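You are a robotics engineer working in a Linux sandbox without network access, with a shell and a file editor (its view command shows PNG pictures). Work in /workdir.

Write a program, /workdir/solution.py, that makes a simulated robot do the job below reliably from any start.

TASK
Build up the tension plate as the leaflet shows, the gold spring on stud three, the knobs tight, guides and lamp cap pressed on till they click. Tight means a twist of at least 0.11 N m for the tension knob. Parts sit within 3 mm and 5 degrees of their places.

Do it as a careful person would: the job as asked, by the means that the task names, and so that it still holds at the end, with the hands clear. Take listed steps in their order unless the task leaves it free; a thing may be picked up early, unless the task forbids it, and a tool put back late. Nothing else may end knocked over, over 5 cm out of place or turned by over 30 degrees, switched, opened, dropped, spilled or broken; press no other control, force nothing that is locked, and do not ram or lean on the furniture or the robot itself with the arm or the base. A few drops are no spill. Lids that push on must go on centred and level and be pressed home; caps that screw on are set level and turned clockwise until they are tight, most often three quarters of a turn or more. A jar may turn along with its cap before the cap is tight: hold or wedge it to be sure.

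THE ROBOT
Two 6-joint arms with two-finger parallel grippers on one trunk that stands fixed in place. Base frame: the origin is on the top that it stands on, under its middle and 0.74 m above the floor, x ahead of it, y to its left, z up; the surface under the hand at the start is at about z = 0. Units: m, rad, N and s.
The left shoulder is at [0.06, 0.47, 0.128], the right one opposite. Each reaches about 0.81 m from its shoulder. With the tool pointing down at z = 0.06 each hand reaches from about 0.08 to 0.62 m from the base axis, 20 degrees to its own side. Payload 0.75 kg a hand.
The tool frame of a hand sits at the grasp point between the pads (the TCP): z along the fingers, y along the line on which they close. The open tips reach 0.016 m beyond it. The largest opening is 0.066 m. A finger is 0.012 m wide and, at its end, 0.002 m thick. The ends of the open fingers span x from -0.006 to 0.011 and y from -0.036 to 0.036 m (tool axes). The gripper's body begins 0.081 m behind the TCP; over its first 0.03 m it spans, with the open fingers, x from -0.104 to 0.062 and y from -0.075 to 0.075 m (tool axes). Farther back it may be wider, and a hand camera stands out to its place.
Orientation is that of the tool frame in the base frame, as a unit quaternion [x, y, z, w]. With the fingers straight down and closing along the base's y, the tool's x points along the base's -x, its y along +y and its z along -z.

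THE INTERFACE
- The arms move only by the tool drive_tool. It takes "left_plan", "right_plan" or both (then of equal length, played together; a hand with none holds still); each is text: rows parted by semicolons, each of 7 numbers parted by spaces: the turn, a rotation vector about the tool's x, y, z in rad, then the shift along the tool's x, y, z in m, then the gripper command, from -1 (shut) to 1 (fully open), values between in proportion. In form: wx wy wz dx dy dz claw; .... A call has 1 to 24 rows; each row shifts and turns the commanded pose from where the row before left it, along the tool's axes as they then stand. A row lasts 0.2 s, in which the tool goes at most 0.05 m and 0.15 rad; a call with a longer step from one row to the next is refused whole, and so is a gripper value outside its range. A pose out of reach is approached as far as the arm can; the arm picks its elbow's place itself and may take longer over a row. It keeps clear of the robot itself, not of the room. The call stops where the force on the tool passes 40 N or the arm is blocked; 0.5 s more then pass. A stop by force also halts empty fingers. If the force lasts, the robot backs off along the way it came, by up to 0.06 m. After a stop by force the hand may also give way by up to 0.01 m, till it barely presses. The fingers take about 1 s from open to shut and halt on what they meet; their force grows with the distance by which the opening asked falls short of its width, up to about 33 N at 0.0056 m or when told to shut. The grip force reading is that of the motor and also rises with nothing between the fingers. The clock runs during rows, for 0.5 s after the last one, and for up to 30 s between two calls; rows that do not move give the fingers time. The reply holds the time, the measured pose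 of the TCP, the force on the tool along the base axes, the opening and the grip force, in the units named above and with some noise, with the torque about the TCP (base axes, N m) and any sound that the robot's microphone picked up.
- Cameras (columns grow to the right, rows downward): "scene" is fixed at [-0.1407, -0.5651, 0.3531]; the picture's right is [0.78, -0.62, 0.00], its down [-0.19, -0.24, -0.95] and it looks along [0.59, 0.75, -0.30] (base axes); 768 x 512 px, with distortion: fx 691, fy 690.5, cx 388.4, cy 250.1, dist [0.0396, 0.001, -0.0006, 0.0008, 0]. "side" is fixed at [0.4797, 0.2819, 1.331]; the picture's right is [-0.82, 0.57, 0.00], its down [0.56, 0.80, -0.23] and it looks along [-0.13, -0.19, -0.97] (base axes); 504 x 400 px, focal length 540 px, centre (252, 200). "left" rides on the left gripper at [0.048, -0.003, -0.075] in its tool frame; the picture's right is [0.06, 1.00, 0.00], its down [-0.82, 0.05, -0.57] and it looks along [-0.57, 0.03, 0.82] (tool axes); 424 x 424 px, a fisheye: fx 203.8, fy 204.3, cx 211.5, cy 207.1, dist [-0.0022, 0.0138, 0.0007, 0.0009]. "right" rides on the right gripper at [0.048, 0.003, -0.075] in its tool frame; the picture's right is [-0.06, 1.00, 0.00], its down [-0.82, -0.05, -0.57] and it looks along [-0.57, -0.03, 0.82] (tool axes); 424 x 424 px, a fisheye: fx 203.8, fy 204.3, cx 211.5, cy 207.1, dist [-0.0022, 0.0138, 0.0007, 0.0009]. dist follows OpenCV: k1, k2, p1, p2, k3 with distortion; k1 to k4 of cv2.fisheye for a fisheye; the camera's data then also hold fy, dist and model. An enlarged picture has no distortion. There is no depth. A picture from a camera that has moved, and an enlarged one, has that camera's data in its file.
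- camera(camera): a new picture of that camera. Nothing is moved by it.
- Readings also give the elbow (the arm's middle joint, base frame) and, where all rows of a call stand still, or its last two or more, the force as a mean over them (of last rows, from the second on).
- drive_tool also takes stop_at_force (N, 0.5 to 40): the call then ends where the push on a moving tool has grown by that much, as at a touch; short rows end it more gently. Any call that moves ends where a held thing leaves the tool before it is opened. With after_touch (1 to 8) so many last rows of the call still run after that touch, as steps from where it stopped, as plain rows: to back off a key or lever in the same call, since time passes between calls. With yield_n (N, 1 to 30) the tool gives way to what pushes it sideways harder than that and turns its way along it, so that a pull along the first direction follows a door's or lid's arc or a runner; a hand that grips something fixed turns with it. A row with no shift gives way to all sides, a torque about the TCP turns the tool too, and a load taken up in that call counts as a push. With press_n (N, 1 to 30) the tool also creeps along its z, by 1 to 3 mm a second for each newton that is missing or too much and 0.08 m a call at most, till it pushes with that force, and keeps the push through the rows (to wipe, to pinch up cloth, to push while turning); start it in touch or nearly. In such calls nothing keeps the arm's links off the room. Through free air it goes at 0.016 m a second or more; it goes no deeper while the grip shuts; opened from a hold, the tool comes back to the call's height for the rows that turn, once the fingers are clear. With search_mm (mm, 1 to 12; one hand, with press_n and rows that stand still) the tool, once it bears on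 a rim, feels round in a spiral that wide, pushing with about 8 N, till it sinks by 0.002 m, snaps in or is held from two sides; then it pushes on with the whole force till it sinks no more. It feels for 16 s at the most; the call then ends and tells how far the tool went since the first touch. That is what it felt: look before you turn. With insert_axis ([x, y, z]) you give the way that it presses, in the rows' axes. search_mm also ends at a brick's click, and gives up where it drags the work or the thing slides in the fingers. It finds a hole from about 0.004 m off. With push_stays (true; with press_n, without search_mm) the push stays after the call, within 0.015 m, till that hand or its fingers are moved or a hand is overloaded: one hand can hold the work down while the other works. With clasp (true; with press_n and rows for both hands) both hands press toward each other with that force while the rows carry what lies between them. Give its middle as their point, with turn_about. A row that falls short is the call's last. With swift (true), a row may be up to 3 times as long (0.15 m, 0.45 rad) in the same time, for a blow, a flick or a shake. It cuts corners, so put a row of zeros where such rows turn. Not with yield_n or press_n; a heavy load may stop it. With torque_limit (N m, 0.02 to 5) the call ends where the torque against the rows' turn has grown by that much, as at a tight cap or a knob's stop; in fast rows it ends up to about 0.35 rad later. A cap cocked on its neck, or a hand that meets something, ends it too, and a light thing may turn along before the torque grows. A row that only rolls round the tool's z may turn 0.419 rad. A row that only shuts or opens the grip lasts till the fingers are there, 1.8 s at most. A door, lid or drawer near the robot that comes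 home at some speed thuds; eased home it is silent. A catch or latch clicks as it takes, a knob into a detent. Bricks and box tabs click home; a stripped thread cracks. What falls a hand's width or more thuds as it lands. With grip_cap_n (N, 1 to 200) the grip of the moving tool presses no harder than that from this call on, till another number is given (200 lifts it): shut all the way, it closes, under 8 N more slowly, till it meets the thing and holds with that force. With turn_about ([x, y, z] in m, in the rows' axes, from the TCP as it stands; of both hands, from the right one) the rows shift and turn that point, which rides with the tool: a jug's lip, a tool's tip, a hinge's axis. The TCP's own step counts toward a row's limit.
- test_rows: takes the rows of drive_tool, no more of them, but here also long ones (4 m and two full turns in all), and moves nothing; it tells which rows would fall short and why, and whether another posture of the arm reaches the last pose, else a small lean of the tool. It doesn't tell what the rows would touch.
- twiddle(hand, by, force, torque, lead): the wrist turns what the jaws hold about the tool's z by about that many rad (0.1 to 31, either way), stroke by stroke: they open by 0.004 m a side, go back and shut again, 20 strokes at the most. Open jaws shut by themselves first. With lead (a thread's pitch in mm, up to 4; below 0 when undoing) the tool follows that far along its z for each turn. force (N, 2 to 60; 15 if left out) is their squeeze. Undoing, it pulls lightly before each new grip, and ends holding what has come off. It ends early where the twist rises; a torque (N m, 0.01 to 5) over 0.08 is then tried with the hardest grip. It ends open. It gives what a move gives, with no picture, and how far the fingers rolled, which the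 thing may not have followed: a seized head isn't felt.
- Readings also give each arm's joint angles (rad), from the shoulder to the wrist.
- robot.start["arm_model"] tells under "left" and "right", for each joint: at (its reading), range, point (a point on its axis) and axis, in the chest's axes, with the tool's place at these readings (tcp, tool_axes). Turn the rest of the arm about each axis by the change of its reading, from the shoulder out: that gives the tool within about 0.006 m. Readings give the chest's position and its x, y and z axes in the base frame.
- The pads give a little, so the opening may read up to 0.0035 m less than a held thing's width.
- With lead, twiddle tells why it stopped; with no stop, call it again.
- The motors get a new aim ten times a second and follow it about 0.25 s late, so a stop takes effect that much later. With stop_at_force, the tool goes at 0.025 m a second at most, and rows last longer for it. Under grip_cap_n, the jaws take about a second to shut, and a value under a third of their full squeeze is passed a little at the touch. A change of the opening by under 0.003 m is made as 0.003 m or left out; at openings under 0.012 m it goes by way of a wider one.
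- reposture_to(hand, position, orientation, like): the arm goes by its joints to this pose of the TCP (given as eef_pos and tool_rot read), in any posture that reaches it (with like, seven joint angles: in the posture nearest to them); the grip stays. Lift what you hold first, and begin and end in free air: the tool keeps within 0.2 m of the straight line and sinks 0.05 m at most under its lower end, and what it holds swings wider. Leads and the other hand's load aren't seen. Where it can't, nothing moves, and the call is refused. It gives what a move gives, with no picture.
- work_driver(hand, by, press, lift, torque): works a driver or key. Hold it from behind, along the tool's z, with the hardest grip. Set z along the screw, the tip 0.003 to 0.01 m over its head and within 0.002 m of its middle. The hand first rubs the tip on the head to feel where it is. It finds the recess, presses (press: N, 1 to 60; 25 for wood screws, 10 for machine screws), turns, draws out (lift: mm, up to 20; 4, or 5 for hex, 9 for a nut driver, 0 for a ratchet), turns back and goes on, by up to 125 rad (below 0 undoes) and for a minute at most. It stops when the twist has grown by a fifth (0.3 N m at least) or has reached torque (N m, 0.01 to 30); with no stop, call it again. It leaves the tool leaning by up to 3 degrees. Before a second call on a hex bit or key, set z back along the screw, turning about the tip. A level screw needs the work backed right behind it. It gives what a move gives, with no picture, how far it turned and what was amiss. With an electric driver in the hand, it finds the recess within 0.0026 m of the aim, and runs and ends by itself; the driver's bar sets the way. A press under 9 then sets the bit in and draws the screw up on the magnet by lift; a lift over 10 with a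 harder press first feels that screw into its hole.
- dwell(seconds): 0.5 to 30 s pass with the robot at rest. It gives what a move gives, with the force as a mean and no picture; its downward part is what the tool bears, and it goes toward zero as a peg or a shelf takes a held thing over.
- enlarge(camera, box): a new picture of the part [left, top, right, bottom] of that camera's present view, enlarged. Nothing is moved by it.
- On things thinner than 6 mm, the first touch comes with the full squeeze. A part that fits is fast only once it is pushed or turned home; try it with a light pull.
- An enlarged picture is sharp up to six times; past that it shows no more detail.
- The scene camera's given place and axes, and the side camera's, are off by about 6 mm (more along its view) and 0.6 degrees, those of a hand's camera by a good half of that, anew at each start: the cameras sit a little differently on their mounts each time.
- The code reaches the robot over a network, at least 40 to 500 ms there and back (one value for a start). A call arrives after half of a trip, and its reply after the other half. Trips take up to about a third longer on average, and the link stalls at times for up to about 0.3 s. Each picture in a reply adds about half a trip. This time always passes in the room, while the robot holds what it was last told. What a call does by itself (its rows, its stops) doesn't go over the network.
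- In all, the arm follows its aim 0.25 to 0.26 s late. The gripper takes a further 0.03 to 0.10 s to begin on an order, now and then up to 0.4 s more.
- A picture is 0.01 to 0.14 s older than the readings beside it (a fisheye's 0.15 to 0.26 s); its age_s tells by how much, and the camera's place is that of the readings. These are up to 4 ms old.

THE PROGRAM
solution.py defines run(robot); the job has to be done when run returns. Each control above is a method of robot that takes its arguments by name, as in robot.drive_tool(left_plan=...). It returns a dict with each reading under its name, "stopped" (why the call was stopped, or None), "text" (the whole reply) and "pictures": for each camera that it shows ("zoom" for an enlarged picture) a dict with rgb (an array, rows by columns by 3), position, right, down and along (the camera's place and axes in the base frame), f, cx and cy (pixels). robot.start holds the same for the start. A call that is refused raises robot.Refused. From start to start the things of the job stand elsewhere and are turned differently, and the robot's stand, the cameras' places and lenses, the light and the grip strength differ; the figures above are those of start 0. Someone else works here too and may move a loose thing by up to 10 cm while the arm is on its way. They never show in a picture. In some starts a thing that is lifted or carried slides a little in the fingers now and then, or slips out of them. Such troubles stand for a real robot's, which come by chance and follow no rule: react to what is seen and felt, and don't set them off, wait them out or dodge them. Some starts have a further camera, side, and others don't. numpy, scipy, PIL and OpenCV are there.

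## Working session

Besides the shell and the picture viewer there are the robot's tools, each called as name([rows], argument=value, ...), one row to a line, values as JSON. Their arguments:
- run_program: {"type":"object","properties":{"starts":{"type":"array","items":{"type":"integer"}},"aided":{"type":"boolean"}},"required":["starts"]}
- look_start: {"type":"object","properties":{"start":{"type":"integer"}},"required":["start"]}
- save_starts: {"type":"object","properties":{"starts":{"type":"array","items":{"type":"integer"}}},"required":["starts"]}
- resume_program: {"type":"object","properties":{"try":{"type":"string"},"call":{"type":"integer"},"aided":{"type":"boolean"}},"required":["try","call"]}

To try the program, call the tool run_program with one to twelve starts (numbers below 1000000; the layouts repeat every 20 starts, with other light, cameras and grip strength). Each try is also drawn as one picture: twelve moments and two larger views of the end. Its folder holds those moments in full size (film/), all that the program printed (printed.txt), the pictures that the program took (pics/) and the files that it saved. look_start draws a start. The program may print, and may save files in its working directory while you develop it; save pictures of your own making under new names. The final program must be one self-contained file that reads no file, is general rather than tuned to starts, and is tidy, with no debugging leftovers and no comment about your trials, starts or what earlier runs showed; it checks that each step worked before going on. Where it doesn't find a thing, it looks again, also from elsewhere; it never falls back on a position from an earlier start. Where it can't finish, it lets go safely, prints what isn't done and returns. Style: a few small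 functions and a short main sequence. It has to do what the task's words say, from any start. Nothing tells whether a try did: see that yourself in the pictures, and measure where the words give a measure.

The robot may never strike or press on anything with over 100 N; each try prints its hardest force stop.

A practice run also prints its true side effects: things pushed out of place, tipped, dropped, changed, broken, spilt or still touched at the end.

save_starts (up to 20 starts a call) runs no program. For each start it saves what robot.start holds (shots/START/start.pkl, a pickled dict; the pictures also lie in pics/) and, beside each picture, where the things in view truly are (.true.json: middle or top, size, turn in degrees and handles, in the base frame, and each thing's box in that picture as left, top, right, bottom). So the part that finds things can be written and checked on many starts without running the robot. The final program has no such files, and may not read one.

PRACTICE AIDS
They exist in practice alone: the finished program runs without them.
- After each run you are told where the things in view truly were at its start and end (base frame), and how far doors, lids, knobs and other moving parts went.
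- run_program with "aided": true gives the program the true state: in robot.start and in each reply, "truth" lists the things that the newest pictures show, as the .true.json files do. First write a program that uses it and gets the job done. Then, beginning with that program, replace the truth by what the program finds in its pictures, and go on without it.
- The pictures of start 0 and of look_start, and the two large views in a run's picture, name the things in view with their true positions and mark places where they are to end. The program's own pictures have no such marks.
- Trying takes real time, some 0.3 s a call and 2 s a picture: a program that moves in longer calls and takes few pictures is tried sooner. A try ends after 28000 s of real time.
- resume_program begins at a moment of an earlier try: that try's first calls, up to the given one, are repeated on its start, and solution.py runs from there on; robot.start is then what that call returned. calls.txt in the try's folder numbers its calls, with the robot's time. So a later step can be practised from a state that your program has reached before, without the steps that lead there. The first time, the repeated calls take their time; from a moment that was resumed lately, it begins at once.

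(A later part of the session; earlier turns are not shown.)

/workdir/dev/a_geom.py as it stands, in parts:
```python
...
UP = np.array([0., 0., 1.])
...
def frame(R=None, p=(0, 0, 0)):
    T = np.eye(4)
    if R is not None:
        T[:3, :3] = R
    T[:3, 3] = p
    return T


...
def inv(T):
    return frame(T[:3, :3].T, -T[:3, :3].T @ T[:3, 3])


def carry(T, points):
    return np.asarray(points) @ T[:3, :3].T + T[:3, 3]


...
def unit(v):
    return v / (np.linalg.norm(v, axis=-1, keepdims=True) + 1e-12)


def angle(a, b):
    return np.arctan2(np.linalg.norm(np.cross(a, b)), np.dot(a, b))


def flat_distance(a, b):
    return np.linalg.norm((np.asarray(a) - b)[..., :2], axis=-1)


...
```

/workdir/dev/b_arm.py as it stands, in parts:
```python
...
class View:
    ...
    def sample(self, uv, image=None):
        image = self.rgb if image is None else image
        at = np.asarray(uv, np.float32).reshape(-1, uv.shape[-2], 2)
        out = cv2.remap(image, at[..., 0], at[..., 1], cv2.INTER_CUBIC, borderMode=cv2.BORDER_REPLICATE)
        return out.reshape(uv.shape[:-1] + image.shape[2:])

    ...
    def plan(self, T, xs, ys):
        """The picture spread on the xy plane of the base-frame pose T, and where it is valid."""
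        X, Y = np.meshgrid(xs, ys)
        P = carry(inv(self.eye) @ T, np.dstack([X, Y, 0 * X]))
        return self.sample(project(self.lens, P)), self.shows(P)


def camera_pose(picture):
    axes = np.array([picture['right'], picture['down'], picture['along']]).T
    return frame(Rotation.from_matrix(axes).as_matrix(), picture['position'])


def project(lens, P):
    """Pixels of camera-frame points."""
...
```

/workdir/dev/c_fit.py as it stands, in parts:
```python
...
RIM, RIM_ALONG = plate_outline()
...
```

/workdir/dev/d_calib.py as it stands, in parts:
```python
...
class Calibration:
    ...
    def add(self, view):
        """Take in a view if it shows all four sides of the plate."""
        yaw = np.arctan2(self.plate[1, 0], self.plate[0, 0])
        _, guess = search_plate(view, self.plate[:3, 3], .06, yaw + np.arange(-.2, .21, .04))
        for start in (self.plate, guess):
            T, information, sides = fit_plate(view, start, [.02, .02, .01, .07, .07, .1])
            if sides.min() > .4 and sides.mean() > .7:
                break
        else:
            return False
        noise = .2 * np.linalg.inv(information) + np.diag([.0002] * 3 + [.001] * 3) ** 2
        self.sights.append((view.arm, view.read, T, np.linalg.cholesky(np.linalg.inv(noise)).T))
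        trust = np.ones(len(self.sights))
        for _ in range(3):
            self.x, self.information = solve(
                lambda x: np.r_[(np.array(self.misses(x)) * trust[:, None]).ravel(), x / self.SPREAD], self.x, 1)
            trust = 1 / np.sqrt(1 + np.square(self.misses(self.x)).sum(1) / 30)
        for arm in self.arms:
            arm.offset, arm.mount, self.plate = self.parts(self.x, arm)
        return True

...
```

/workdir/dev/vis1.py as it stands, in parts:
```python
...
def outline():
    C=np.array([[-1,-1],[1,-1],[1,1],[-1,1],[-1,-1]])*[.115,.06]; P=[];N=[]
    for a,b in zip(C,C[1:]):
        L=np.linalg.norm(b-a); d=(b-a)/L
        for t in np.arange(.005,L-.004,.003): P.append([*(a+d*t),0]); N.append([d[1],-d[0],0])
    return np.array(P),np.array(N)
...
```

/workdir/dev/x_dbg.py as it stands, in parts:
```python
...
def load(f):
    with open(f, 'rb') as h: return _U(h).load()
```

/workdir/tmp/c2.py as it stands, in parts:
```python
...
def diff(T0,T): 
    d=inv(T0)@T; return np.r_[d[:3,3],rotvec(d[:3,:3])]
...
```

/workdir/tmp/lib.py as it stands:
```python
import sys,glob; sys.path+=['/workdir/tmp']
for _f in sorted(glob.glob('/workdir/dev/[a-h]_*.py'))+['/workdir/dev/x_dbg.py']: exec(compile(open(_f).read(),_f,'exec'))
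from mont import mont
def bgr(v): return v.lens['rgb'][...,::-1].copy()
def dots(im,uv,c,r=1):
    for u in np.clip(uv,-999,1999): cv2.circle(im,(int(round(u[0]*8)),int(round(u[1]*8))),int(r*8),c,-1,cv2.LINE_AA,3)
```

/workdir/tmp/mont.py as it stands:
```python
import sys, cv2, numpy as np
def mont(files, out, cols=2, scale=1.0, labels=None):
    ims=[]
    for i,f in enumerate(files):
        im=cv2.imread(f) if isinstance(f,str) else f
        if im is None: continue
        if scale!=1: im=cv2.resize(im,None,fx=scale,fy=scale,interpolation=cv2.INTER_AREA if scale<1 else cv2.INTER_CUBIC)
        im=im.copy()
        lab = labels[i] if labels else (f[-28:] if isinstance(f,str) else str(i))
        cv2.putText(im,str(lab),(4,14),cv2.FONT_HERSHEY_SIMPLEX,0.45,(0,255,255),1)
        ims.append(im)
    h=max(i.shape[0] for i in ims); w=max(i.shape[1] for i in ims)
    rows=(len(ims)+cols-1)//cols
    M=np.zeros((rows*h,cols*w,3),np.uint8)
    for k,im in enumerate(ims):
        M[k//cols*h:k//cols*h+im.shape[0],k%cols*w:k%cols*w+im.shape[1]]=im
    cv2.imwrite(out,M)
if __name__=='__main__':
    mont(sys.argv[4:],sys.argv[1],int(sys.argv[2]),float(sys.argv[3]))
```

View /workdir/tmp/a.png

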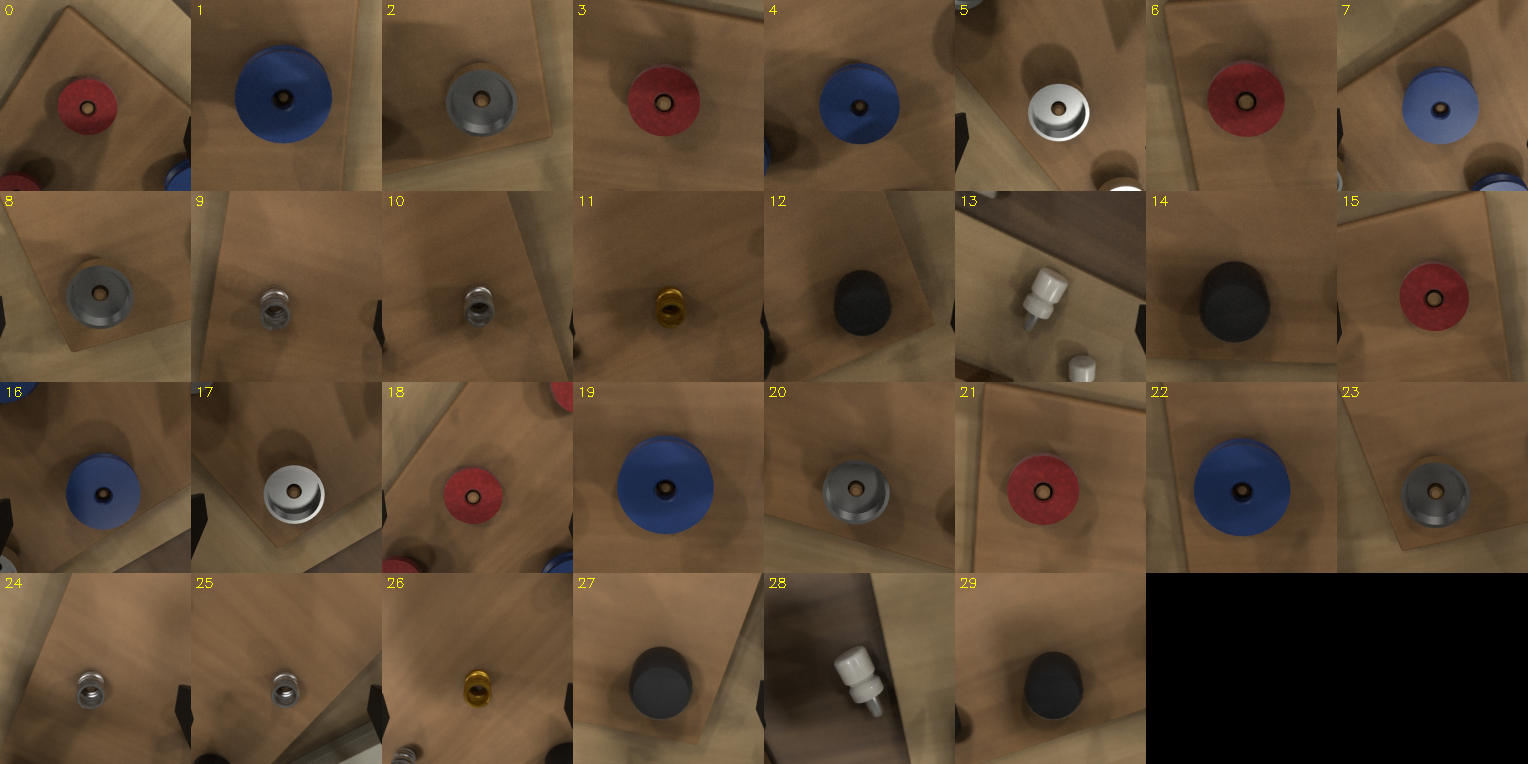

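```bash
cd /workdir && cat > tmp/t3.py <<'E'
exec(open('tmp/lib.py').read())
S=sys.argv[1]
D=load(f'runs/013_start{S}/data.pkl'); P=D['cal'].plate
xs=np.arange(.05,.65,.001); ys=np.arange(-.5,.7,.001)
best=np.zeros((len(ys),len(xs))); M=np.zeros((len(ys),len(xs),3))
X,Y=np.meshgrid(xs,ys)
for v in D['views']:
    rgb,ok=v.plan(frame(p=[0,0,.015]),xs,ys)
    Pc=carry(inv(v.eye),np.dstack([X,Y,0*X+.015])); u,w=(project(v.lens,Pc)-[v.lens['cx'],v.lens['cy']]).transpose(2,0,1)
    ok&=(w<-48)|(np.abs(u)<45)
    q=ok/np.linalg.norm(Pc,axis=2)**3; m=q>best; M[m]=rgb[m]; best[m]=q[m]
    r,ok=v.plan(P,np.arange(-.1,.1,.005),np.arange(-.05,.05,.005)); 
    if ok.mean()>.9: c=np.median(r[ok],0); print(v.arm.side,c,np.log(c[0]/c[1]),np.log(c[1]/c[2]))
M=M.transpose(1,0,2)[::-1,::-1]
L=np.log(np.maximum(M,0)+6); a=L[...,0]-L[...,1]; b=L[...,1]-L[...,2]
C=np.dstack([np.clip(128-b*150,0,255),np.clip(60+(a+b)*200,0,255)*0+np.clip(128-a*150+b*50,0,255),np.clip(128+a*150,0,255)])
cv2.imwrite('tmp/a.png',np.vstack([M[...,::-1],np.dstack([np.clip(60+(a+b)*200,0,255)]*3)]).astype(np.uint8))
E
python3 tmp/t3.py 8
```

```text
right [207.   201.36 179.31] 0.027629893 0.11596145
right [201.16 195.14 173.03] 0.030423185 0.120249376
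right [191.68 186.28 165.78] 0.02861206 0.1165948
left [181.02 171.98 149.25] 0.05123942 0.14176367
left [163.15 154.59 134.07] 0.05390427 0.1424087
left [178.11 169.21 147.22] 0.05129763 0.1391798
```

View /workdir/tmp/a.png

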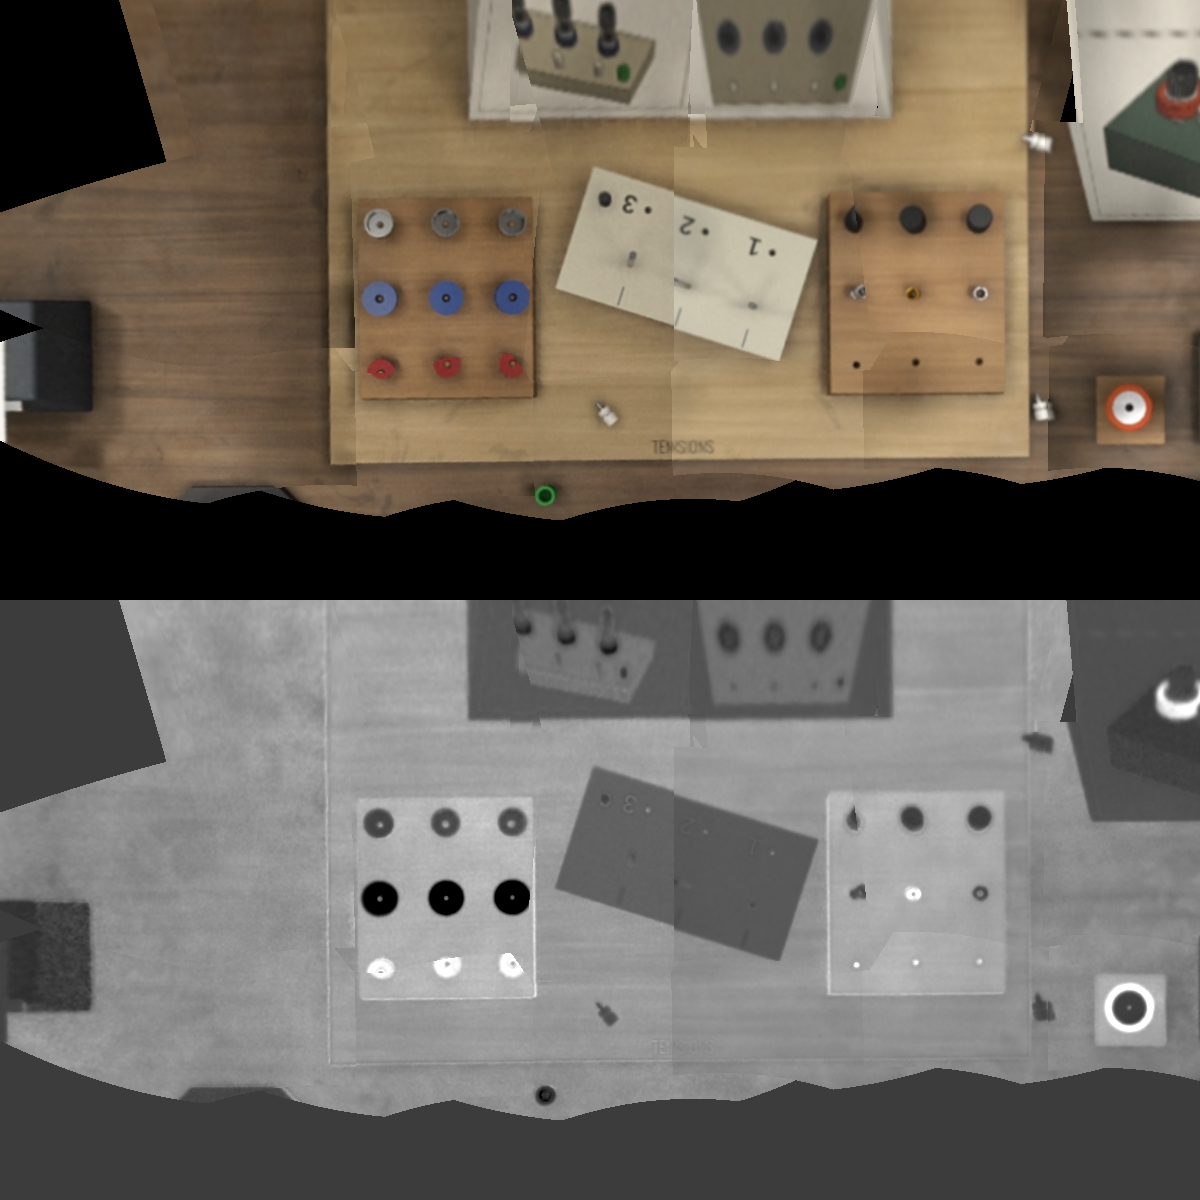

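```bash
cd /workdir && cat > tmp/t4.py <<'E'
exec(open('tmp/lib.py').read())
ims=[];lab=[]
for S in range(20):
    st=pickle.load(open(f'shots/{S}/start.pkl','rb'))
    for cam in('side','scene'):
        p=st['pictures'][cam]; im=p['rgb'].astype(np.float32)+4
        m=((im[...,1]>1.45*im[...,0])&(im[...,1]>1.45*im[...,2])&(im[...,1]>45)).astype(np.uint8)
        n,l,s,c=cv2.connectedComponentsWithStats(m); k=sorted(range(1,n),key=lambda i:-s[i,4])[:1]
        if not k: ims.append(np.zeros((150,150,3),np.uint8)); lab.append(f'{S} none'); continue
        u,v=c[k[0]]; w=12 if cam=='side' else 22
        ims.append(cv2.resize(cv2.getRectSubPix(p['rgb'][...,::-1].copy(),(2*w,2*w),(u,v)),(150,150),interpolation=cv2.INTER_CUBIC))
        C=camera_pose(p); d=C[:3,:3]@[(u-p['cx'])/p['f'],(v-p['cy'])/p['f'],1]; q=C[:3,3]+d*(.015-C[2,3])/d[2]
        lab.append(f'{S} {q[0]:.2f} {q[1]:.2f}')
mont(ims,'tmp/a.png',10,1,lab)
E
python3 tmp/t4.py
```

```text
(no output)
```

View /workdir/tmp/a.png

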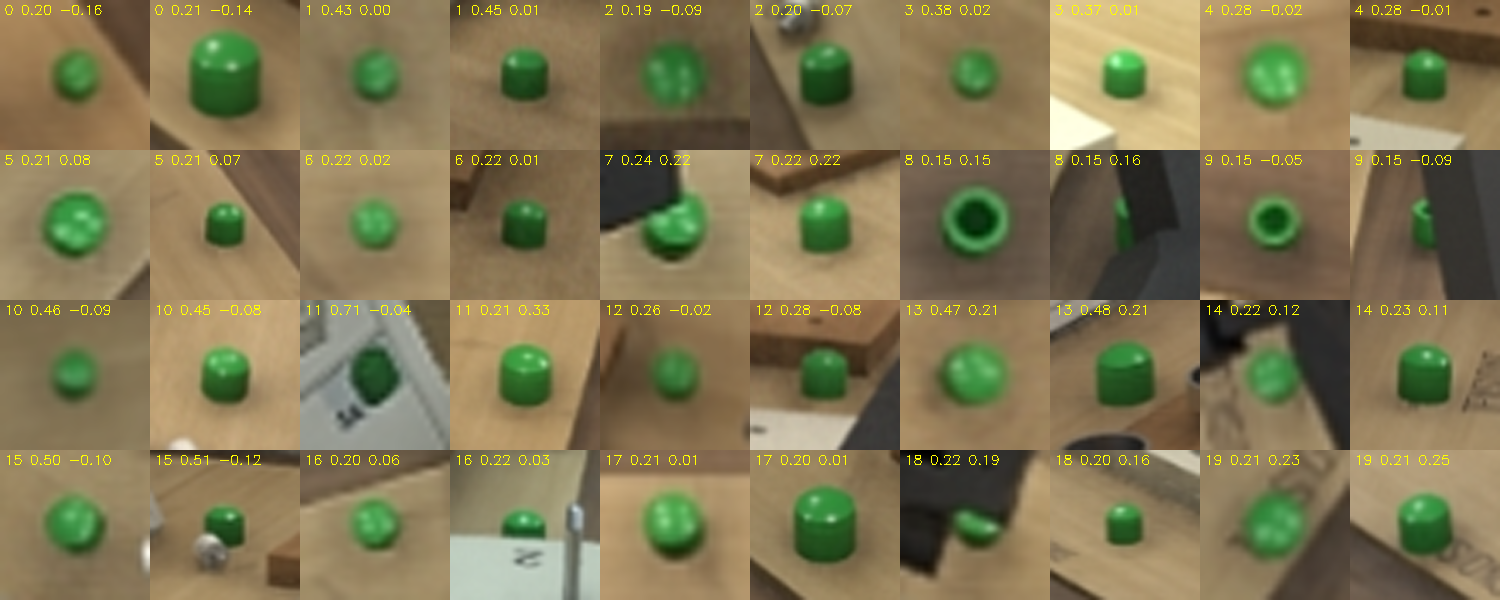

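```bash
cd /workdir && cat > dev/e_parts.py <<'E'
# ---------------------------------------------------------------- the parts

class Kind:
    """A round part: its outline as (radius, height) in mm from the end that goes down, and its colour."""

    def __init__(self, name, colour, outline, hold, force):
        self.name, self.colour, self.hold, self.force = name, colour, hold / 1000, force
        self.outline = np.array([(0, outline[0][1]), *outline, (0, outline[-1][1])]) / 1000
        self.radius, self.height = self.outline.max(0)
        self.middle = UP * self.height / 2

    def silhouette(self, eye):
        """Points and tangents of the outline that is seen from `eye`, all in the part's own frame."""
        (r, h), rho, phi = self.outline.T, np.hypot(*eye[:2]), np.arctan2(eye[1], eye[0])
        nr, nh = unit(np.c_[np.diff(h), -np.diff(r)]).T
        rows = []
        for k in range(1, len(r) - 1):
            a = np.linspace(0, 2 * np.pi, int(r[k] * 7000), endpoint=False)
            facing = [nr[j] * (rho * np.cos(a) - r[k]) + nh[j] * (eye[2] - h[k]) for j in (k - 1, k)]
            rows += [(r[k], h[k], b, nr[k - 1] + nr[k], nh[k - 1] + nh[k], -np.sin(phi + b), np.cos(phi + b), 0)
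                     for b in a[facing[0] * facing[1] < 0]]
            graze = (r[k] - nh[k] * (eye[2] - h[k]) / nr[k]) / rho if abs(nr[k]) > .01 else 2
            if abs(graze) < 1:
                n = int(np.hypot(r[k + 1] - r[k], h[k + 1] - h[k]) * 1000 * min(1, 1.5 * rho / np.linalg.norm(eye)))
                rows += [(r[k] + (r[k + 1] - r[k]) * t, h[k] + (h[k + 1] - h[k]) * t, b, nr[k], nh[k],
                          -nh[k] * np.cos(phi + b), -nh[k] * np.sin(phi + b), nr[k])
                         for t in (np.arange(n) + .5) / max(n, 1) for b in (np.arccos(graze), -np.arccos(graze))]
        rows = np.array(rows)
        c, s = np.cos(phi + rows[:, 2]), np.sin(phi + rows[:, 2])
        points, tangents = np.c_[rows[:, 0] * c, rows[:, 0] * s, rows[:, 1]], rows[:, 5:]
        rays = unit(points - eye)
        out = unit(np.cross(rays, tangents))
        side = np.sign((out * np.c_[rows[:, 3] * c, rows[:, 3] * s, rows[:, 4]]).sum(1))[:, None]
        beside = (points + .0002 * out * side)[:, None] + rays[:, None] * np.arange(-.03, .03, .0005)[:, None]
        free = ~(np.hypot(beside[..., 0], beside[..., 1]) < np.interp(beside[..., 2], h[1:-1], r[1:-1], 0, 0)).any(1)
        return points[free], (tangents * side)[free]


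WASHER = Kind('felt washer', 'red', [(13, 0), (13, 4)], -1, 12)
DISC = Kind('tension disc', 'blue', [(16, 0), (16, 8)], -.5, 15)
SEAT = Kind('spring seat', 'grey', [(13, 0), (13, 8)], 1.5, 15)
SPRING = Kind('silver spring', 'grey', [(6.3, 0), (6.3, 18)], 9, 12)
GOLD = Kind('gold spring', 'gold', [(6.3, 0), (6.3, 18)], 9, 12)
KNOB = Kind('tension knob', 'black', [(12, 0), (12, 16), (10.5, 19)], 6, 20)
GUIDE = Kind('thread guide', 'white', [(2.2, 0), (3, 1), (3, 10), (7, 10.1), (7, 14), (5, 15), (5, 17), (7, 18),
                                       (7, 26), (6, 27)], 18, 30)
CAP = Kind('lamp cap', 'green', [(9.5, 0), (9.5, 15), (7, 19), (3, 20)], 5, 20)


def tones(view, rgb):
    """Log colour ratios red/green and green/blue and the log brightness, all relative to the plate's."""
    L = np.log(np.maximum(rgb, 0) / view.arm.white + .02)
    return L[..., 0] - L[..., 1], L[..., 1] - L[..., 2], L.mean(-1)


def colour_masks(view, rgb):
    a, b, _ = tones(view, rgb)
    masks = {'red': (a > .65) & (b < .25), 'blue': b < -.35, 'green': (a < -.35) & (b > .15),
             'gold': (b > .7) & (a < .55) & (a > 0)}
    masks['neutral'] = (a + b < .2) & ~masks['blue'] & ~masks['green']
    masks['wood'] = ~np.any(list(masks.values()), axis=0)
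    return masks


def spot_parts(view):
    """Small things that stand out from the wood: (kind, place, direction of its long side, view's slant)."""
    eye, grid = view.eye[:3, 3], np.arange(-.26, .26, .001)
    plane = frame(p=[eye[0], eye[1], .02])
    rgb, valid = view.plan(plane, grid, grid)
    masks, light, found = colour_masks(view, rgb), tones(view, rgb)[2], []
    for colour in ('red', 'blue', 'green', 'gold', 'neutral'):
        mask = cv2.morphologyEx((masks[colour] & valid).astype(np.uint8), cv2.MORPH_CLOSE, np.ones((3, 3)))
        for contour in cv2.findContours(mask, cv2.RETR_EXTERNAL, cv2.CHAIN_APPROX_NONE)[0]:
            (u, v), size, _ = cv2.minAreaRect(contour)
            if not (7 < min(size) and max(size) < 48):
                continue
            blob = cv2.drawContours(np.zeros_like(mask), [cv2.convexHull(contour)], -1, 1, -1)
            ring = cv2.dilate(blob, np.ones((13, 13))) > cv2.dilate(blob, np.ones((5, 5)))
            if (masks['wood'] & valid)[ring].mean() < .7:
                continue
            shade = np.median(light[blob > 0]) - np.median(light[ring])
            place = carry(plane, [grid[0] + u / 1000, grid[0] + v / 1000, 0])
            found.append((colour, place, min(size), max(size), shade, np.median(light[blob > 0]), angle(place - eye, -UP)))
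    return found


E
python3 - <<'E'
s=open('/workdir/dev/d_calib.py').read()
s=s.replace("""        trust = np.ones(len(self.sights))
""","""        view.arm.white = np.median(view.sample(project(view.lens, carry(T, .9 * RIM))), axis=0)
        trust = np.ones(len(self.sights))
""")
open('/workdir/dev/d_calib.py','w').write(s)
E
cat >> tmp/lib.py <<'E'
def fix_white(D):
    for a in D['arms']:
        if hasattr(a,'white'): continue
        cs=[]
        for v in D['views']:
            if v.arm is not a: continue
            r,ok=v.plan(D['cal'].plate,np.arange(-.1,.1,.005),np.arange(-.05,.05,.005)); ok&=r.max(2)>90
            if ok.sum()>100: cs.append(np.median(r[ok],0))
        a.white=np.median(cs,0)
E
cat > tmp/t5.py <<'E'
exec(open('tmp/lib.py').read())
for S in sys.argv[1:]:
    D=load(f'runs/013_start{S}/data.pkl'); fix_white(D); F=[]
    t=time.time()
    for v in D['views']: F+=spot_parts(v)
    print(time.time()-t)
    F.sort(key=lambda f:f[-1]); G=[]
    for f in F:
        for g in G:
            if g[0][0]==f[0] and flat_distance(f[1],g[0][1])<.02: g.append(f); break
        else: G.append([f])
    for g in sorted(G,key=lambda g:(g[0][0],g[0][1][0])): print(g[0][0],g[0][1][:2]*1e3,' | '.join(f'{f[2]:.0f}x{f[3]:.0f} {f[4]:.1f} {f[5]:.1f} {np.degrees(f[6]):.0f}' for f in g[:4]))
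E
python3 tmp/t5.py 0 19
```

```text
1.2578129768371582
blue [342.15 394.96] 32x33 -0.1 -0.6 11 | 29x33 0.1 -0.3 29 | 33x35 -0.1 -0.7 32 | 30x35 -0.0 -0.5 38
blue [342.57 337.96] 29x31 0.2 -0.4 17 | 30x33 0.0 -0.8 24 | 31x35 -0.1 -0.6 33 | 32x36 -0.1 -0.7 36
blue [343.57 273.46] 31x32 0.0 -0.6 3 | 32x35 -0.1 -0.7 29 | 29x35 0.1 -0.5 35 | 32x37 -0.2 -0.6 43
gold [ 351.21 -136.92] 8x13 -0.5 -1.1 14 | 10x19 -0.3 -1.1 27 | 10x19 -0.5 -1.0 33 | 10x19 -0.4 -1.2 37
green [ 206.37 -147.26] 16x19 -0.2 -0.5 17 | 16x19 -0.2 -0.7 22
neutral [171.37 -99.76] 22x28 0.2 -0.4 11
neutral [171.42 227.06] 13x27 -0.0 -0.6 33
neutral [178.47 536.65] 16x43 -0.0 -0.4 19
neutral [183.29 570.72] 10x17 -0.0 -0.3 25
neutral [200.87 -56.26] 15x29 0.2 -0.0 3 | 15x28 0.3 -0.1 25
neutral [ 207.39 -143.65] 8x18 -0.1 -0.7 24
neutral [ 215.07 -284.13] 10x11 -0.1 -0.7 6 | 12x17 -0.1 -0.7 8
neutral [230.1  617.66] 8x10 0.0 -0.3 33
neutral [230.35 -18.84] 15x28 0.2 -0.1 12 | 15x29 0.2 -0.1 18 | 19x29 0.1 -0.1 42
neutral [ 242.57 -333.13] 31x31 0.8 0.3 18 | 30x31 0.7 -0.1 27
neutral [294.27 625.07] 16x32 -0.0 -0.4 38
neutral [313.46 484.23] 8x10 -0.0 -0.5 10 | 10x17 -0.0 -0.5 45
neutral [325.15 456.96] 9x30 -0.1 -0.6 4 | 11x23 -0.1 -0.6 37
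neutral [ 334.22 -418.29] 9x12 0.0 -1.0 32
neutral [337.29 701.08] 15x35 -0.6 -1.2 45
neutral [342.15 394.96] 36x37 -0.1 -0.6 11 | 36x40 0.1 -0.3 29 | 38x40 -0.1 -0.7 32 | 37x45 -0.0 -0.5 38
neutral [343.07 338.96] 36x37 0.1 -0.4 17 | 36x39 0.0 -0.8 25 | 38x41 -0.1 -0.6 33 | 37x42 -0.2 -0.7 37
neutral [344.07 273.96] 36x37 -0.0 -0.6 3 | 37x41 -0.1 -0.7 29 | 36x42 0.1 -0.5 35 | 37x44 0.2 -0.3 39
neutral [349.39 623.58] 9x13 -0.0 -0.4 35
neutral [ 351.27 -193.14] 12x13 -0.2 -1.0 15 | 13x22 -0.1 -0.6 27 | 11x20 -0.1 -0.7 32 | 11x23 -0.1 -0.5 39
neutral [351.49 -72.39] 12x13 -0.2 -0.7 5 | 11x20 -0.0 -0.5 30 | 12x23 0.0 -0.5 31 | 14x25 0.2 -0.4 38
neutral [351.95 647.36] 12x27 -0.0 -0.4 38 | 24x25 0.0 -0.4 45
neutral [353.84 679.82] 10x10 -0.0 -0.4 42
neutral [371.12 655.56] 23x46 0.0 -0.4 40
neutral [415.65 395.46] 27x28 0.0 -0.6 20 | 32x32 0.6 0.1 32 | 27x27 -0.1 -0.6 42
neutral [416.57 340.46] 29x30 0.4 -0.1 23 | 27x28 0.0 -0.6 29 | 27x28 -0.1 -0.6 42
neutral [417.07 274.46] 28x28 0.1 -0.5 16 | 27x29 -0.0 -0.5 38 | 26x28 -0.0 -0.6 41 | 32x33 0.5 -0.0 42
neutral [424.29 -71.29] 21x25 -0.5 -1.2 21 | 21x30 -0.5 -1.2 36 | 22x31 -0.3 -1.0 40 | 19x29 -0.6 -1.3 41
neutral [ 424.75 -192.54] 21x25 -0.5 -1.5 21 | 21x28 -0.5 -1.2 32 | 19x30 -0.6 -1.3 42 | 12x17 -0.7 -1.7 46
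neutral [425.16 482.14] 12x31 -0.0 -0.6 43
neutral [ 425.79 -136.79] 21x25 -0.5 -1.2 24 | 23x25 -0.3 -1.3 31 | 19x30 -0.6 -1.3 43 | 20x32 -0.6 -1.2 43
neutral [ 426.37 -319.76] 18x18 0.5 -1.0 53
neutral [432.97 512.62] 25x37 0.0 -0.5 46
neutral [441.46 467.38] 18x25 -0.1 -0.6 42
neutral [450.35 572.86] 7x16 -0.0 -0.5 33
neutral [452.26 699.89] 9x17 -0.1 -0.5 47
neutral [464.67 511.39] 10x12 0.0 -0.5 47
neutral [488.87 512.06] 11x14 0.0 -0.6 49
neutral [ 573.53 -127.29] 8x15 0.1 -1.5 51
neutral [ 577.75 -670.07] 8x9 0.1 -1.9 52
neutral [593.65 192.46] 9x12 0.1 -1.5 55
red [274.46 394.29] 24x25 -0.2 -0.8 20 | 23x25 -0.4 -0.8 32
red [274.56 336.69] 24x24 -0.3 -0.8 22 | 24x25 -0.2 -0.8 29
red [275.81 272.94] 24x25 -0.3 -0.8 16 | 23x25 -0.1 -0.6 38 | 22x25 -0.3 -0.7 41
red [ 537.52 -414.89] 9x29 0.1 -1.2 44
1.5495476722717285
blue [366.86 379.58] 32x33 -0.1 -0.6 15 | 29x34 0.2 -0.3 29 | 32x35 -0.1 -0.7 33
blue [367.36 444.08] 31x32 0.0 -0.5 1 | 32x35 -0.1 -0.6 31 | 29x36 0.1 -0.3 39
blue [367.36 509.08] 29x32 0.2 -0.3 15 | 32x36 -0.1 -0.5 33
gold [366.49 -23.47] 8x13 -0.6 -1.2 14 | 10x16 -0.6 -1.2 23 | 10x19 -0.4 -1.1 33 | 11x21 -0.5 -1.1 36
green [212.72 227.55] 17x17 -0.1 -0.5 6 | 17x24 -0.1 -0.7 34
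neutral [ 182.9  -317.29] 11x15 -0.0 -0.9 28
neutral [ 195.56 -249.54] 15x22 0.0 -0.7 5
neutral [ 201.27 -196.1 ] 8x14 -0.0 -0.7 28 | 8x17 -0.1 -0.7 31
neutral [204.09 224.38] 26x28 -0.0 -0.6 7
neutral [ 211.02 -178.57] 10x16 -0.1 -0.7 24 | 12x16 -0.1 -0.9 25
neutral [237.21  12.9 ] 15x28 0.2 -0.1 12 | 16x30 0.3 -0.2 18 | 8x20 -0.0 -0.4 45
neutral [ 241.74 -229.73] 30x30 0.7 -0.2 8 | 31x31 0.7 0.1 36 | 31x32 0.8 0.2 43
neutral [ 243.61 -274.41] 8x14 0.0 -1.1 40
neutral [ 274.8  -271.92] 22x24 -0.0 -1.0 41
neutral [291.87 549.7 ] 8x9 0.1 0.1 27
neutral [322.37 562.7 ] 13x27 -0.1 -0.5 32
neutral [ 351.82 -150.71] 17x27 -0.1 -0.7 16
neutral [ 354.74 -277.92] 11x22 -0.0 -0.8 4
neutral [ 355.32 -256.45] 8x13 -0.1 -0.8 1
neutral [ 355.76 -178.29] 10x20 -0.1 -0.7 22
neutral [366.86 444.08] 36x36 -0.0 -0.5 1 | 36x41 -0.1 -0.6 31 | 37x43 0.1 -0.3 39
neutral [366.86 379.58] 36x37 -0.1 -0.6 15 | 37x40 0.1 -0.3 29 | 37x41 -0.2 -0.7 33
neutral [367.14 -88.06] 13x14 -0.1 -0.6 6 | 13x20 -0.0 -0.6 32 | 13x24 -0.1 -0.7 34 | 14x24 0.1 -0.3 36
neutral [367.36 509.58] 37x37 0.1 -0.3 15 | 38x41 -0.1 -0.5 33 | 17x40 -0.0 -0.9 49
neutral [368.42  34.59] 13x15 -0.0 -0.6 10 | 14x20 0.1 -0.6 27 | 12x21 -0.0 -0.6 32 | 12x28 -0.1 -0.6 47
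neutral [ 391.45 -340.34] 9x15 0.0 -0.7 19
neutral [440.14 -88.56] 21x25 -0.5 -1.2 22 | 22x30 -0.6 -1.2 38 | 21x31 -0.4 -1.1 39 | 19x32 -0.6 -1.4 43
neutral [440.14 -23.06] 22x25 -0.5 -1.3 25 | 21x28 -0.6 -1.2 30 | 19x32 -0.6 -1.3 44 | 20x32 -0.7 -1.5 45
neutral [440.61 378.83] 27x28 -0.0 -0.7 22 | 30x30 0.6 0.1 32 | 26x26 -0.0 -0.7 43
neutral [441.11 443.83] 28x28 0.1 -0.4 18 | 31x32 0.5 0.1 41 | 26x28 -0.1 -0.6 42
neutral [441.36 509.58] 29x29 0.4 -0.1 23 | 28x28 0.1 -0.4 43
neutral [441.92  34.09] 22x26 -0.5 -1.2 24 | 21x28 -0.4 -1.2 32 | 21x32 -0.6 -1.4 43 | 21x33 -0.6 -1.3 44
neutral [448.36 563.08] 9x12 -0.1 -0.6 31
neutral [452.82 618.3 ] 8x16 0.0 -0.5 39
neutral [453.61 639.83] 22x23 0.0 -0.5 41
neutral [ 469.14 -131.06] 16x27 0.4 -0.2 29 | 18x29 0.4 -0.3 34 | 18x29 0.4 -0.3 44 | 17x28 0.4 -0.4 46
neutral [ 485.07 -497.7 ] 18x42 -0.3 -1.3 47
neutral [518.32 217.1 ] 16x28 0.4 -0.2 33 | 21x29 0.4 -0.2 48
red [298.37 380.2 ] 24x25 -0.2 -0.8 22 | 24x25 -0.3 -0.8 32
red [299.12 508.45] 24x25 -0.3 -0.7 22
red [299.37 444.2 ] 24x25 -0.3 -0.7 17 | 23x26 -0.3 -0.7 40
```

```bash
cd /workdir && python3 - <<'E'
s=open('/workdir/dev/e_parts.py').read()
s=s.replace("masks['neutral'] = (a + b < .2) & ~masks['blue'] & ~masks['green']","masks['neutral'] = (a + b < .15) & ~masks['blue'] & ~masks['green']")
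s=s.replace("    masks, light, found = colour_masks(view, rgb), tones(view, rgb)[2], []\n","    masks, (a, b, light), found = colour_masks(view, rgb), tones(view, rgb), []\n")
s=s.replace("np.median(light[blob > 0]), angle(place - eye, -UP)))","np.median(light[blob > 0]), angle(place - eye, -UP), np.median((a+b)[blob > 0]), np.median((a+b)[ring])))")
open('/workdir/dev/e_parts.py','w').write(s)
s=open('/workdir/tmp/t5.py').read()
s=s.replace("f[-1]","f[6]").replace("{np.degrees(f[6]):.0f}'","{np.degrees(f[6]):.0f} w{f[7]:.2f}/{f[8]:.2f}'").replace("g[:4]","g[:3]").replace("    for g in sorted(G,","    for g in sorted([g for g in G if g[0][0]=='neutral' and g[0][7]>-.3],")
open('/workdir/tmp/t5.py','w').write(s)
E
python3 tmp/t5.py 0 8 19
```

```text
1.2309494018554688
neutral [171.92 -99.13] 16x27 0.5 -0.1 11 w-0.03/0.24
neutral [200.87 -55.76] 14x27 0.3 0.0 4 w-0.03/0.29 | 15x27 0.4 -0.1 25 w-0.03/0.28
neutral [230.22 -18.99] 14x27 0.3 -0.0 12 w-0.01/0.30 | 14x27 0.3 -0.1 18 w-0.04/0.29 | 17x26 0.2 -0.1 42 w0.02/0.28
neutral [ 242.57 -333.13] 31x31 0.8 0.3 18 w-0.14/0.83 | 30x30 0.7 -0.0 27 w-0.10/1.00
neutral [ 247.1  -371.82] 18x21 0.0 -0.8 25 w0.15/0.22
neutral [ 266.76 -661.7 ] 13x28 0.3 -0.2 41 w0.15/0.37
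neutral [ 270.9  -688.61] 16x17 0.5 -0.2 44 w0.14/0.48
neutral [ 343.93 -435.31] 22x40 0.0 -0.9 3 w0.15/0.20
neutral [351.64 -72.2 ] 10x13 -0.2 -0.8 5 w0.13/0.45 | 10x19 -0.0 -0.5 30 w0.04/0.48 | 11x23 0.0 -0.5 31 w-0.03/0.43
neutral [ 352.43 -202.27] 12x21 -0.1 -0.6 27 w0.01/0.41 | 10x19 -0.1 -0.7 32 w0.02/0.44 | 10x21 -0.1 -0.5 38 w0.06/0.44
neutral [ 406.06 -361.87] 10x20 -0.1 -1.7 41 w0.15/0.25
neutral [416.15 395.46] 26x28 0.0 -0.6 20 w-0.06/0.46 | 30x31 0.6 0.1 32 w-0.13/0.33 | 24x27 -0.1 -0.6 42 w-0.01/0.45
neutral [416.32 340.71] 28x29 0.5 -0.1 23 w-0.11/0.41 | 26x27 0.0 -0.6 29 w-0.07/0.47 | 25x26 -0.1 -0.6 42 w-0.01/0.43
neutral [417.07 274.96] 26x27 0.1 -0.5 16 w-0.08/0.44 | 27x27 -0.0 -0.5 38 w-0.05/0.44 | 24x25 -0.0 -0.6 41 w0.00/0.46
neutral [418.15 601.46] 16x42 0.0 -0.4 34 w0.14/0.19
neutral [424.25 -71.1 ] 22x23 -0.5 -1.2 21 w-0.08/0.46 | 21x29 -0.5 -1.2 36 w-0.06/0.43 | 21x30 -0.2 -1.0 40 w-0.05/0.38
neutral [ 425.02 -192.39] 22x22 -0.4 -1.5 21 w-0.07/0.46 | 20x26 -0.5 -1.2 32 w-0.06/0.43 | 18x29 -0.5 -1.3 42 w-0.03/0.45
neutral [ 425.29 -137.29] 21x23 -0.5 -1.2 24 w-0.08/0.44 | 21x23 -0.3 -1.3 31 w-0.05/0.43 | 18x29 -0.5 -1.3 43 w-0.00/0.44
neutral [ 425.37 -322.76] 12x14 0.7 -0.8 53 w0.09/0.26
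neutral [ 433.57 -385.13] 9x9 0.0 -1.7 45 w0.14/0.18
neutral [460.96 147.55] 12x21 0.1 -1.8 53 w0.14/0.19 | 9x17 0.1 -1.9 54 w0.12/0.19
neutral [ 461.88 -450.15] 12x30 0.0 -1.8 51 w0.14/0.17
neutral [464.37 179.74] 8x13 0.0 -1.9 55 w0.12/0.19
neutral [569.38 688.77] 8x22 0.0 -1.5 53 w0.15/0.18
neutral [ 584.72 -430.51] 22x28 -0.0 -2.0 49 w0.13/0.18
1.1592354774475098
neutral [235.44  93.98] 13x26 0.3 -0.1 8 w-0.03/0.29 | 15x28 0.2 -0.1 32 w-0.01/0.27 | 15x28 0.1 -0.2 32 w0.00/0.26
neutral [ 241.12 -430.39] 30x30 0.9 0.0 7 w-0.12/1.10 | 30x31 0.7 0.2 37 w-0.12/0.95
neutral [ 241.81 -339.37] 16x28 0.5 -0.3 20 w-0.03/0.25 | 15x28 0.5 -0.6 22 w-0.03/0.28
neutral [ 329.14 -559.83] 15x39 0.0 -0.8 26 w0.14/0.18
neutral [ 334.29 -526.06] 10x17 0.1 -0.7 19 w0.14/0.17 | 13x15 0.0 -0.6 19 w0.14/0.18
neutral [ 356.08 -280.21] 13x14 0.1 -0.3 6 w0.03/0.37 | 11x20 -0.0 -0.5 30 w-0.00/0.44 | 12x22 0.2 -0.4 35 w-0.05/0.43
neutral [ 357.03 -158.92] 13x19 0.0 -0.5 21 w0.01/0.42 | 13x18 0.1 -0.5 23 w-0.02/0.41 | 11x22 0.0 -0.6 35 w0.01/0.46
neutral [424.75 319.84] 28x29 0.5 -0.2 20 w-0.12/0.42 | 26x27 -0.0 -0.6 32 w-0.06/0.47 | 26x27 -0.0 -0.7 42 w-0.02/0.46
neutral [425.25 253.84] 27x27 0.1 -0.7 16 w-0.07/0.45 | 30x30 0.6 -0.0 39 w-0.11/0.40 | 26x26 -0.0 -0.6 40 w-0.04/0.48
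neutral [425.75 188.34] 26x26 -0.0 -0.7 22 w-0.06/0.48 | 28x29 0.5 -0.2 31 w-0.11/0.43 | 24x25 -0.0 -0.8 42 w0.02/0.49
neutral [ 428.58 -148.21] 21x27 -0.4 -1.2 27 w-0.09/0.41 | 21x26 -0.5 -1.2 28 w-0.09/0.44 | 19x31 -0.6 -1.4 45 w-0.03/0.42
neutral [ 429.58 -213.71] 21x22 -0.5 -1.4 18 w-0.09/0.42 | 20x27 -0.5 -1.2 37 w-0.06/0.42 | 18x28 -0.5 -1.3 42 w-0.03/0.43
neutral [ 430.33 -279.46] 22x23 -0.4 -1.0 17 w-0.11/0.42 | 21x30 -0.4 -1.1 38 w-0.06/0.43 | 19x29 -0.6 -1.3 41 w-0.04/0.44
neutral [ 484.49 -693.6 ] 16x34 -0.4 -1.3 49 w-0.02/0.56
neutral [ 505.02 -334.69] 17x28 0.6 -0.2 34 w-0.02/0.34 | 16x28 0.8 -0.2 36 w-0.02/0.35 | 15x19 0.2 -0.5 51 w0.00/0.34
neutral [ 533.52 -173.57] 8x16 1.0 -0.4 51 w0.06/0.23
1.133274793624878
neutral [209.6  231.34] 7x19 0.1 -0.5 35 w-0.06/0.20
neutral [ 237.19 -278.73] 25x34 0.1 -1.1 7 w0.15/0.21
neutral [237.26  13.53] 14x26 0.3 -0.0 11 w-0.03/0.28 | 15x28 0.3 -0.2 18 w-0.02/0.31 | 8x16 0.1 -0.3 45 w0.04/0.29
neutral [ 241.24 -229.73] 30x30 0.7 -0.2 8 w-0.12/1.11 | 30x31 0.7 0.1 36 w-0.12/0.93 | 30x31 0.8 0.2 43 w-0.11/0.79
neutral [ 340.58 -476.91] 38x46 0.1 -1.3 7 w0.15/0.21
neutral [ 350.62 -355.69] 8x21 -0.0 -0.9 21 w0.15/0.19
neutral [ 353.36 -417.89] 10x16 -0.1 -1.0 32 w0.15/0.19
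neutral [367.64 -88.56] 12x13 -0.1 -0.6 6 w0.09/0.40 | 11x19 -0.0 -0.6 32 w-0.00/0.44 | 11x23 -0.2 -0.7 34 w-0.03/0.41
neutral [368.92  34.09] 12x14 -0.0 -0.6 11 w0.08/0.44 | 12x18 0.1 -0.6 27 w-0.02/0.42 | 11x19 -0.0 -0.6 32 w0.01/0.48
neutral [440.14 -88.56] 21x23 -0.5 -1.2 22 w-0.09/0.42 | 21x30 -0.5 -1.2 38 w-0.06/0.42 | 20x30 -0.4 -1.0 39 w-0.05/0.42
neutral [440.61 378.33] 26x27 0.0 -0.7 22 w-0.06/0.47 | 29x30 0.6 0.1 32 w-0.12/0.42 | 25x25 -0.0 -0.7 43 w0.01/0.47
neutral [440.64 -23.56] 21x25 -0.5 -1.3 25 w-0.07/0.44 | 21x27 -0.6 -1.2 30 w-0.08/0.43 | 18x29 -0.6 -1.3 43 w-0.02/0.42
neutral [440.86 443.58] 26x27 0.1 -0.4 17 w-0.08/0.46 | 30x31 0.5 0.1 41 w-0.09/0.37 | 25x25 -0.1 -0.6 42 w-0.01/0.47
neutral [440.86 509.58] 28x29 0.4 -0.0 23 w-0.11/0.43 | 25x27 0.1 -0.4 43 w-0.03/0.45
neutral [441.92  34.09] 22x24 -0.5 -1.2 24 w-0.10/0.45 | 21x27 -0.4 -1.2 32 w-0.06/0.41 | 20x31 -0.6 -1.4 43 w-0.03/0.42
neutral [ 468.14 -131.56] 15x23 0.5 -0.2 29 w-0.02/0.32 | 16x25 0.5 -0.3 34 w-0.01/0.33 | 17x27 0.5 -0.3 44 w-0.02/0.33
neutral [ 484.96 -497.67] 16x40 -0.4 -1.3 47 w-0.01/0.52
neutral [518.07 217.35] 15x26 0.5 -0.2 33 w-0.01/0.35 | 19x28 0.4 -0.1 48 w0.01/0.35
neutral [ 526.42 -147.41] 7x10 0.0 -1.4 49 w0.13/0.20
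neutral [597.76 188.78] 13x16 -0.0 -2.0 55 w0.13/0.21
```

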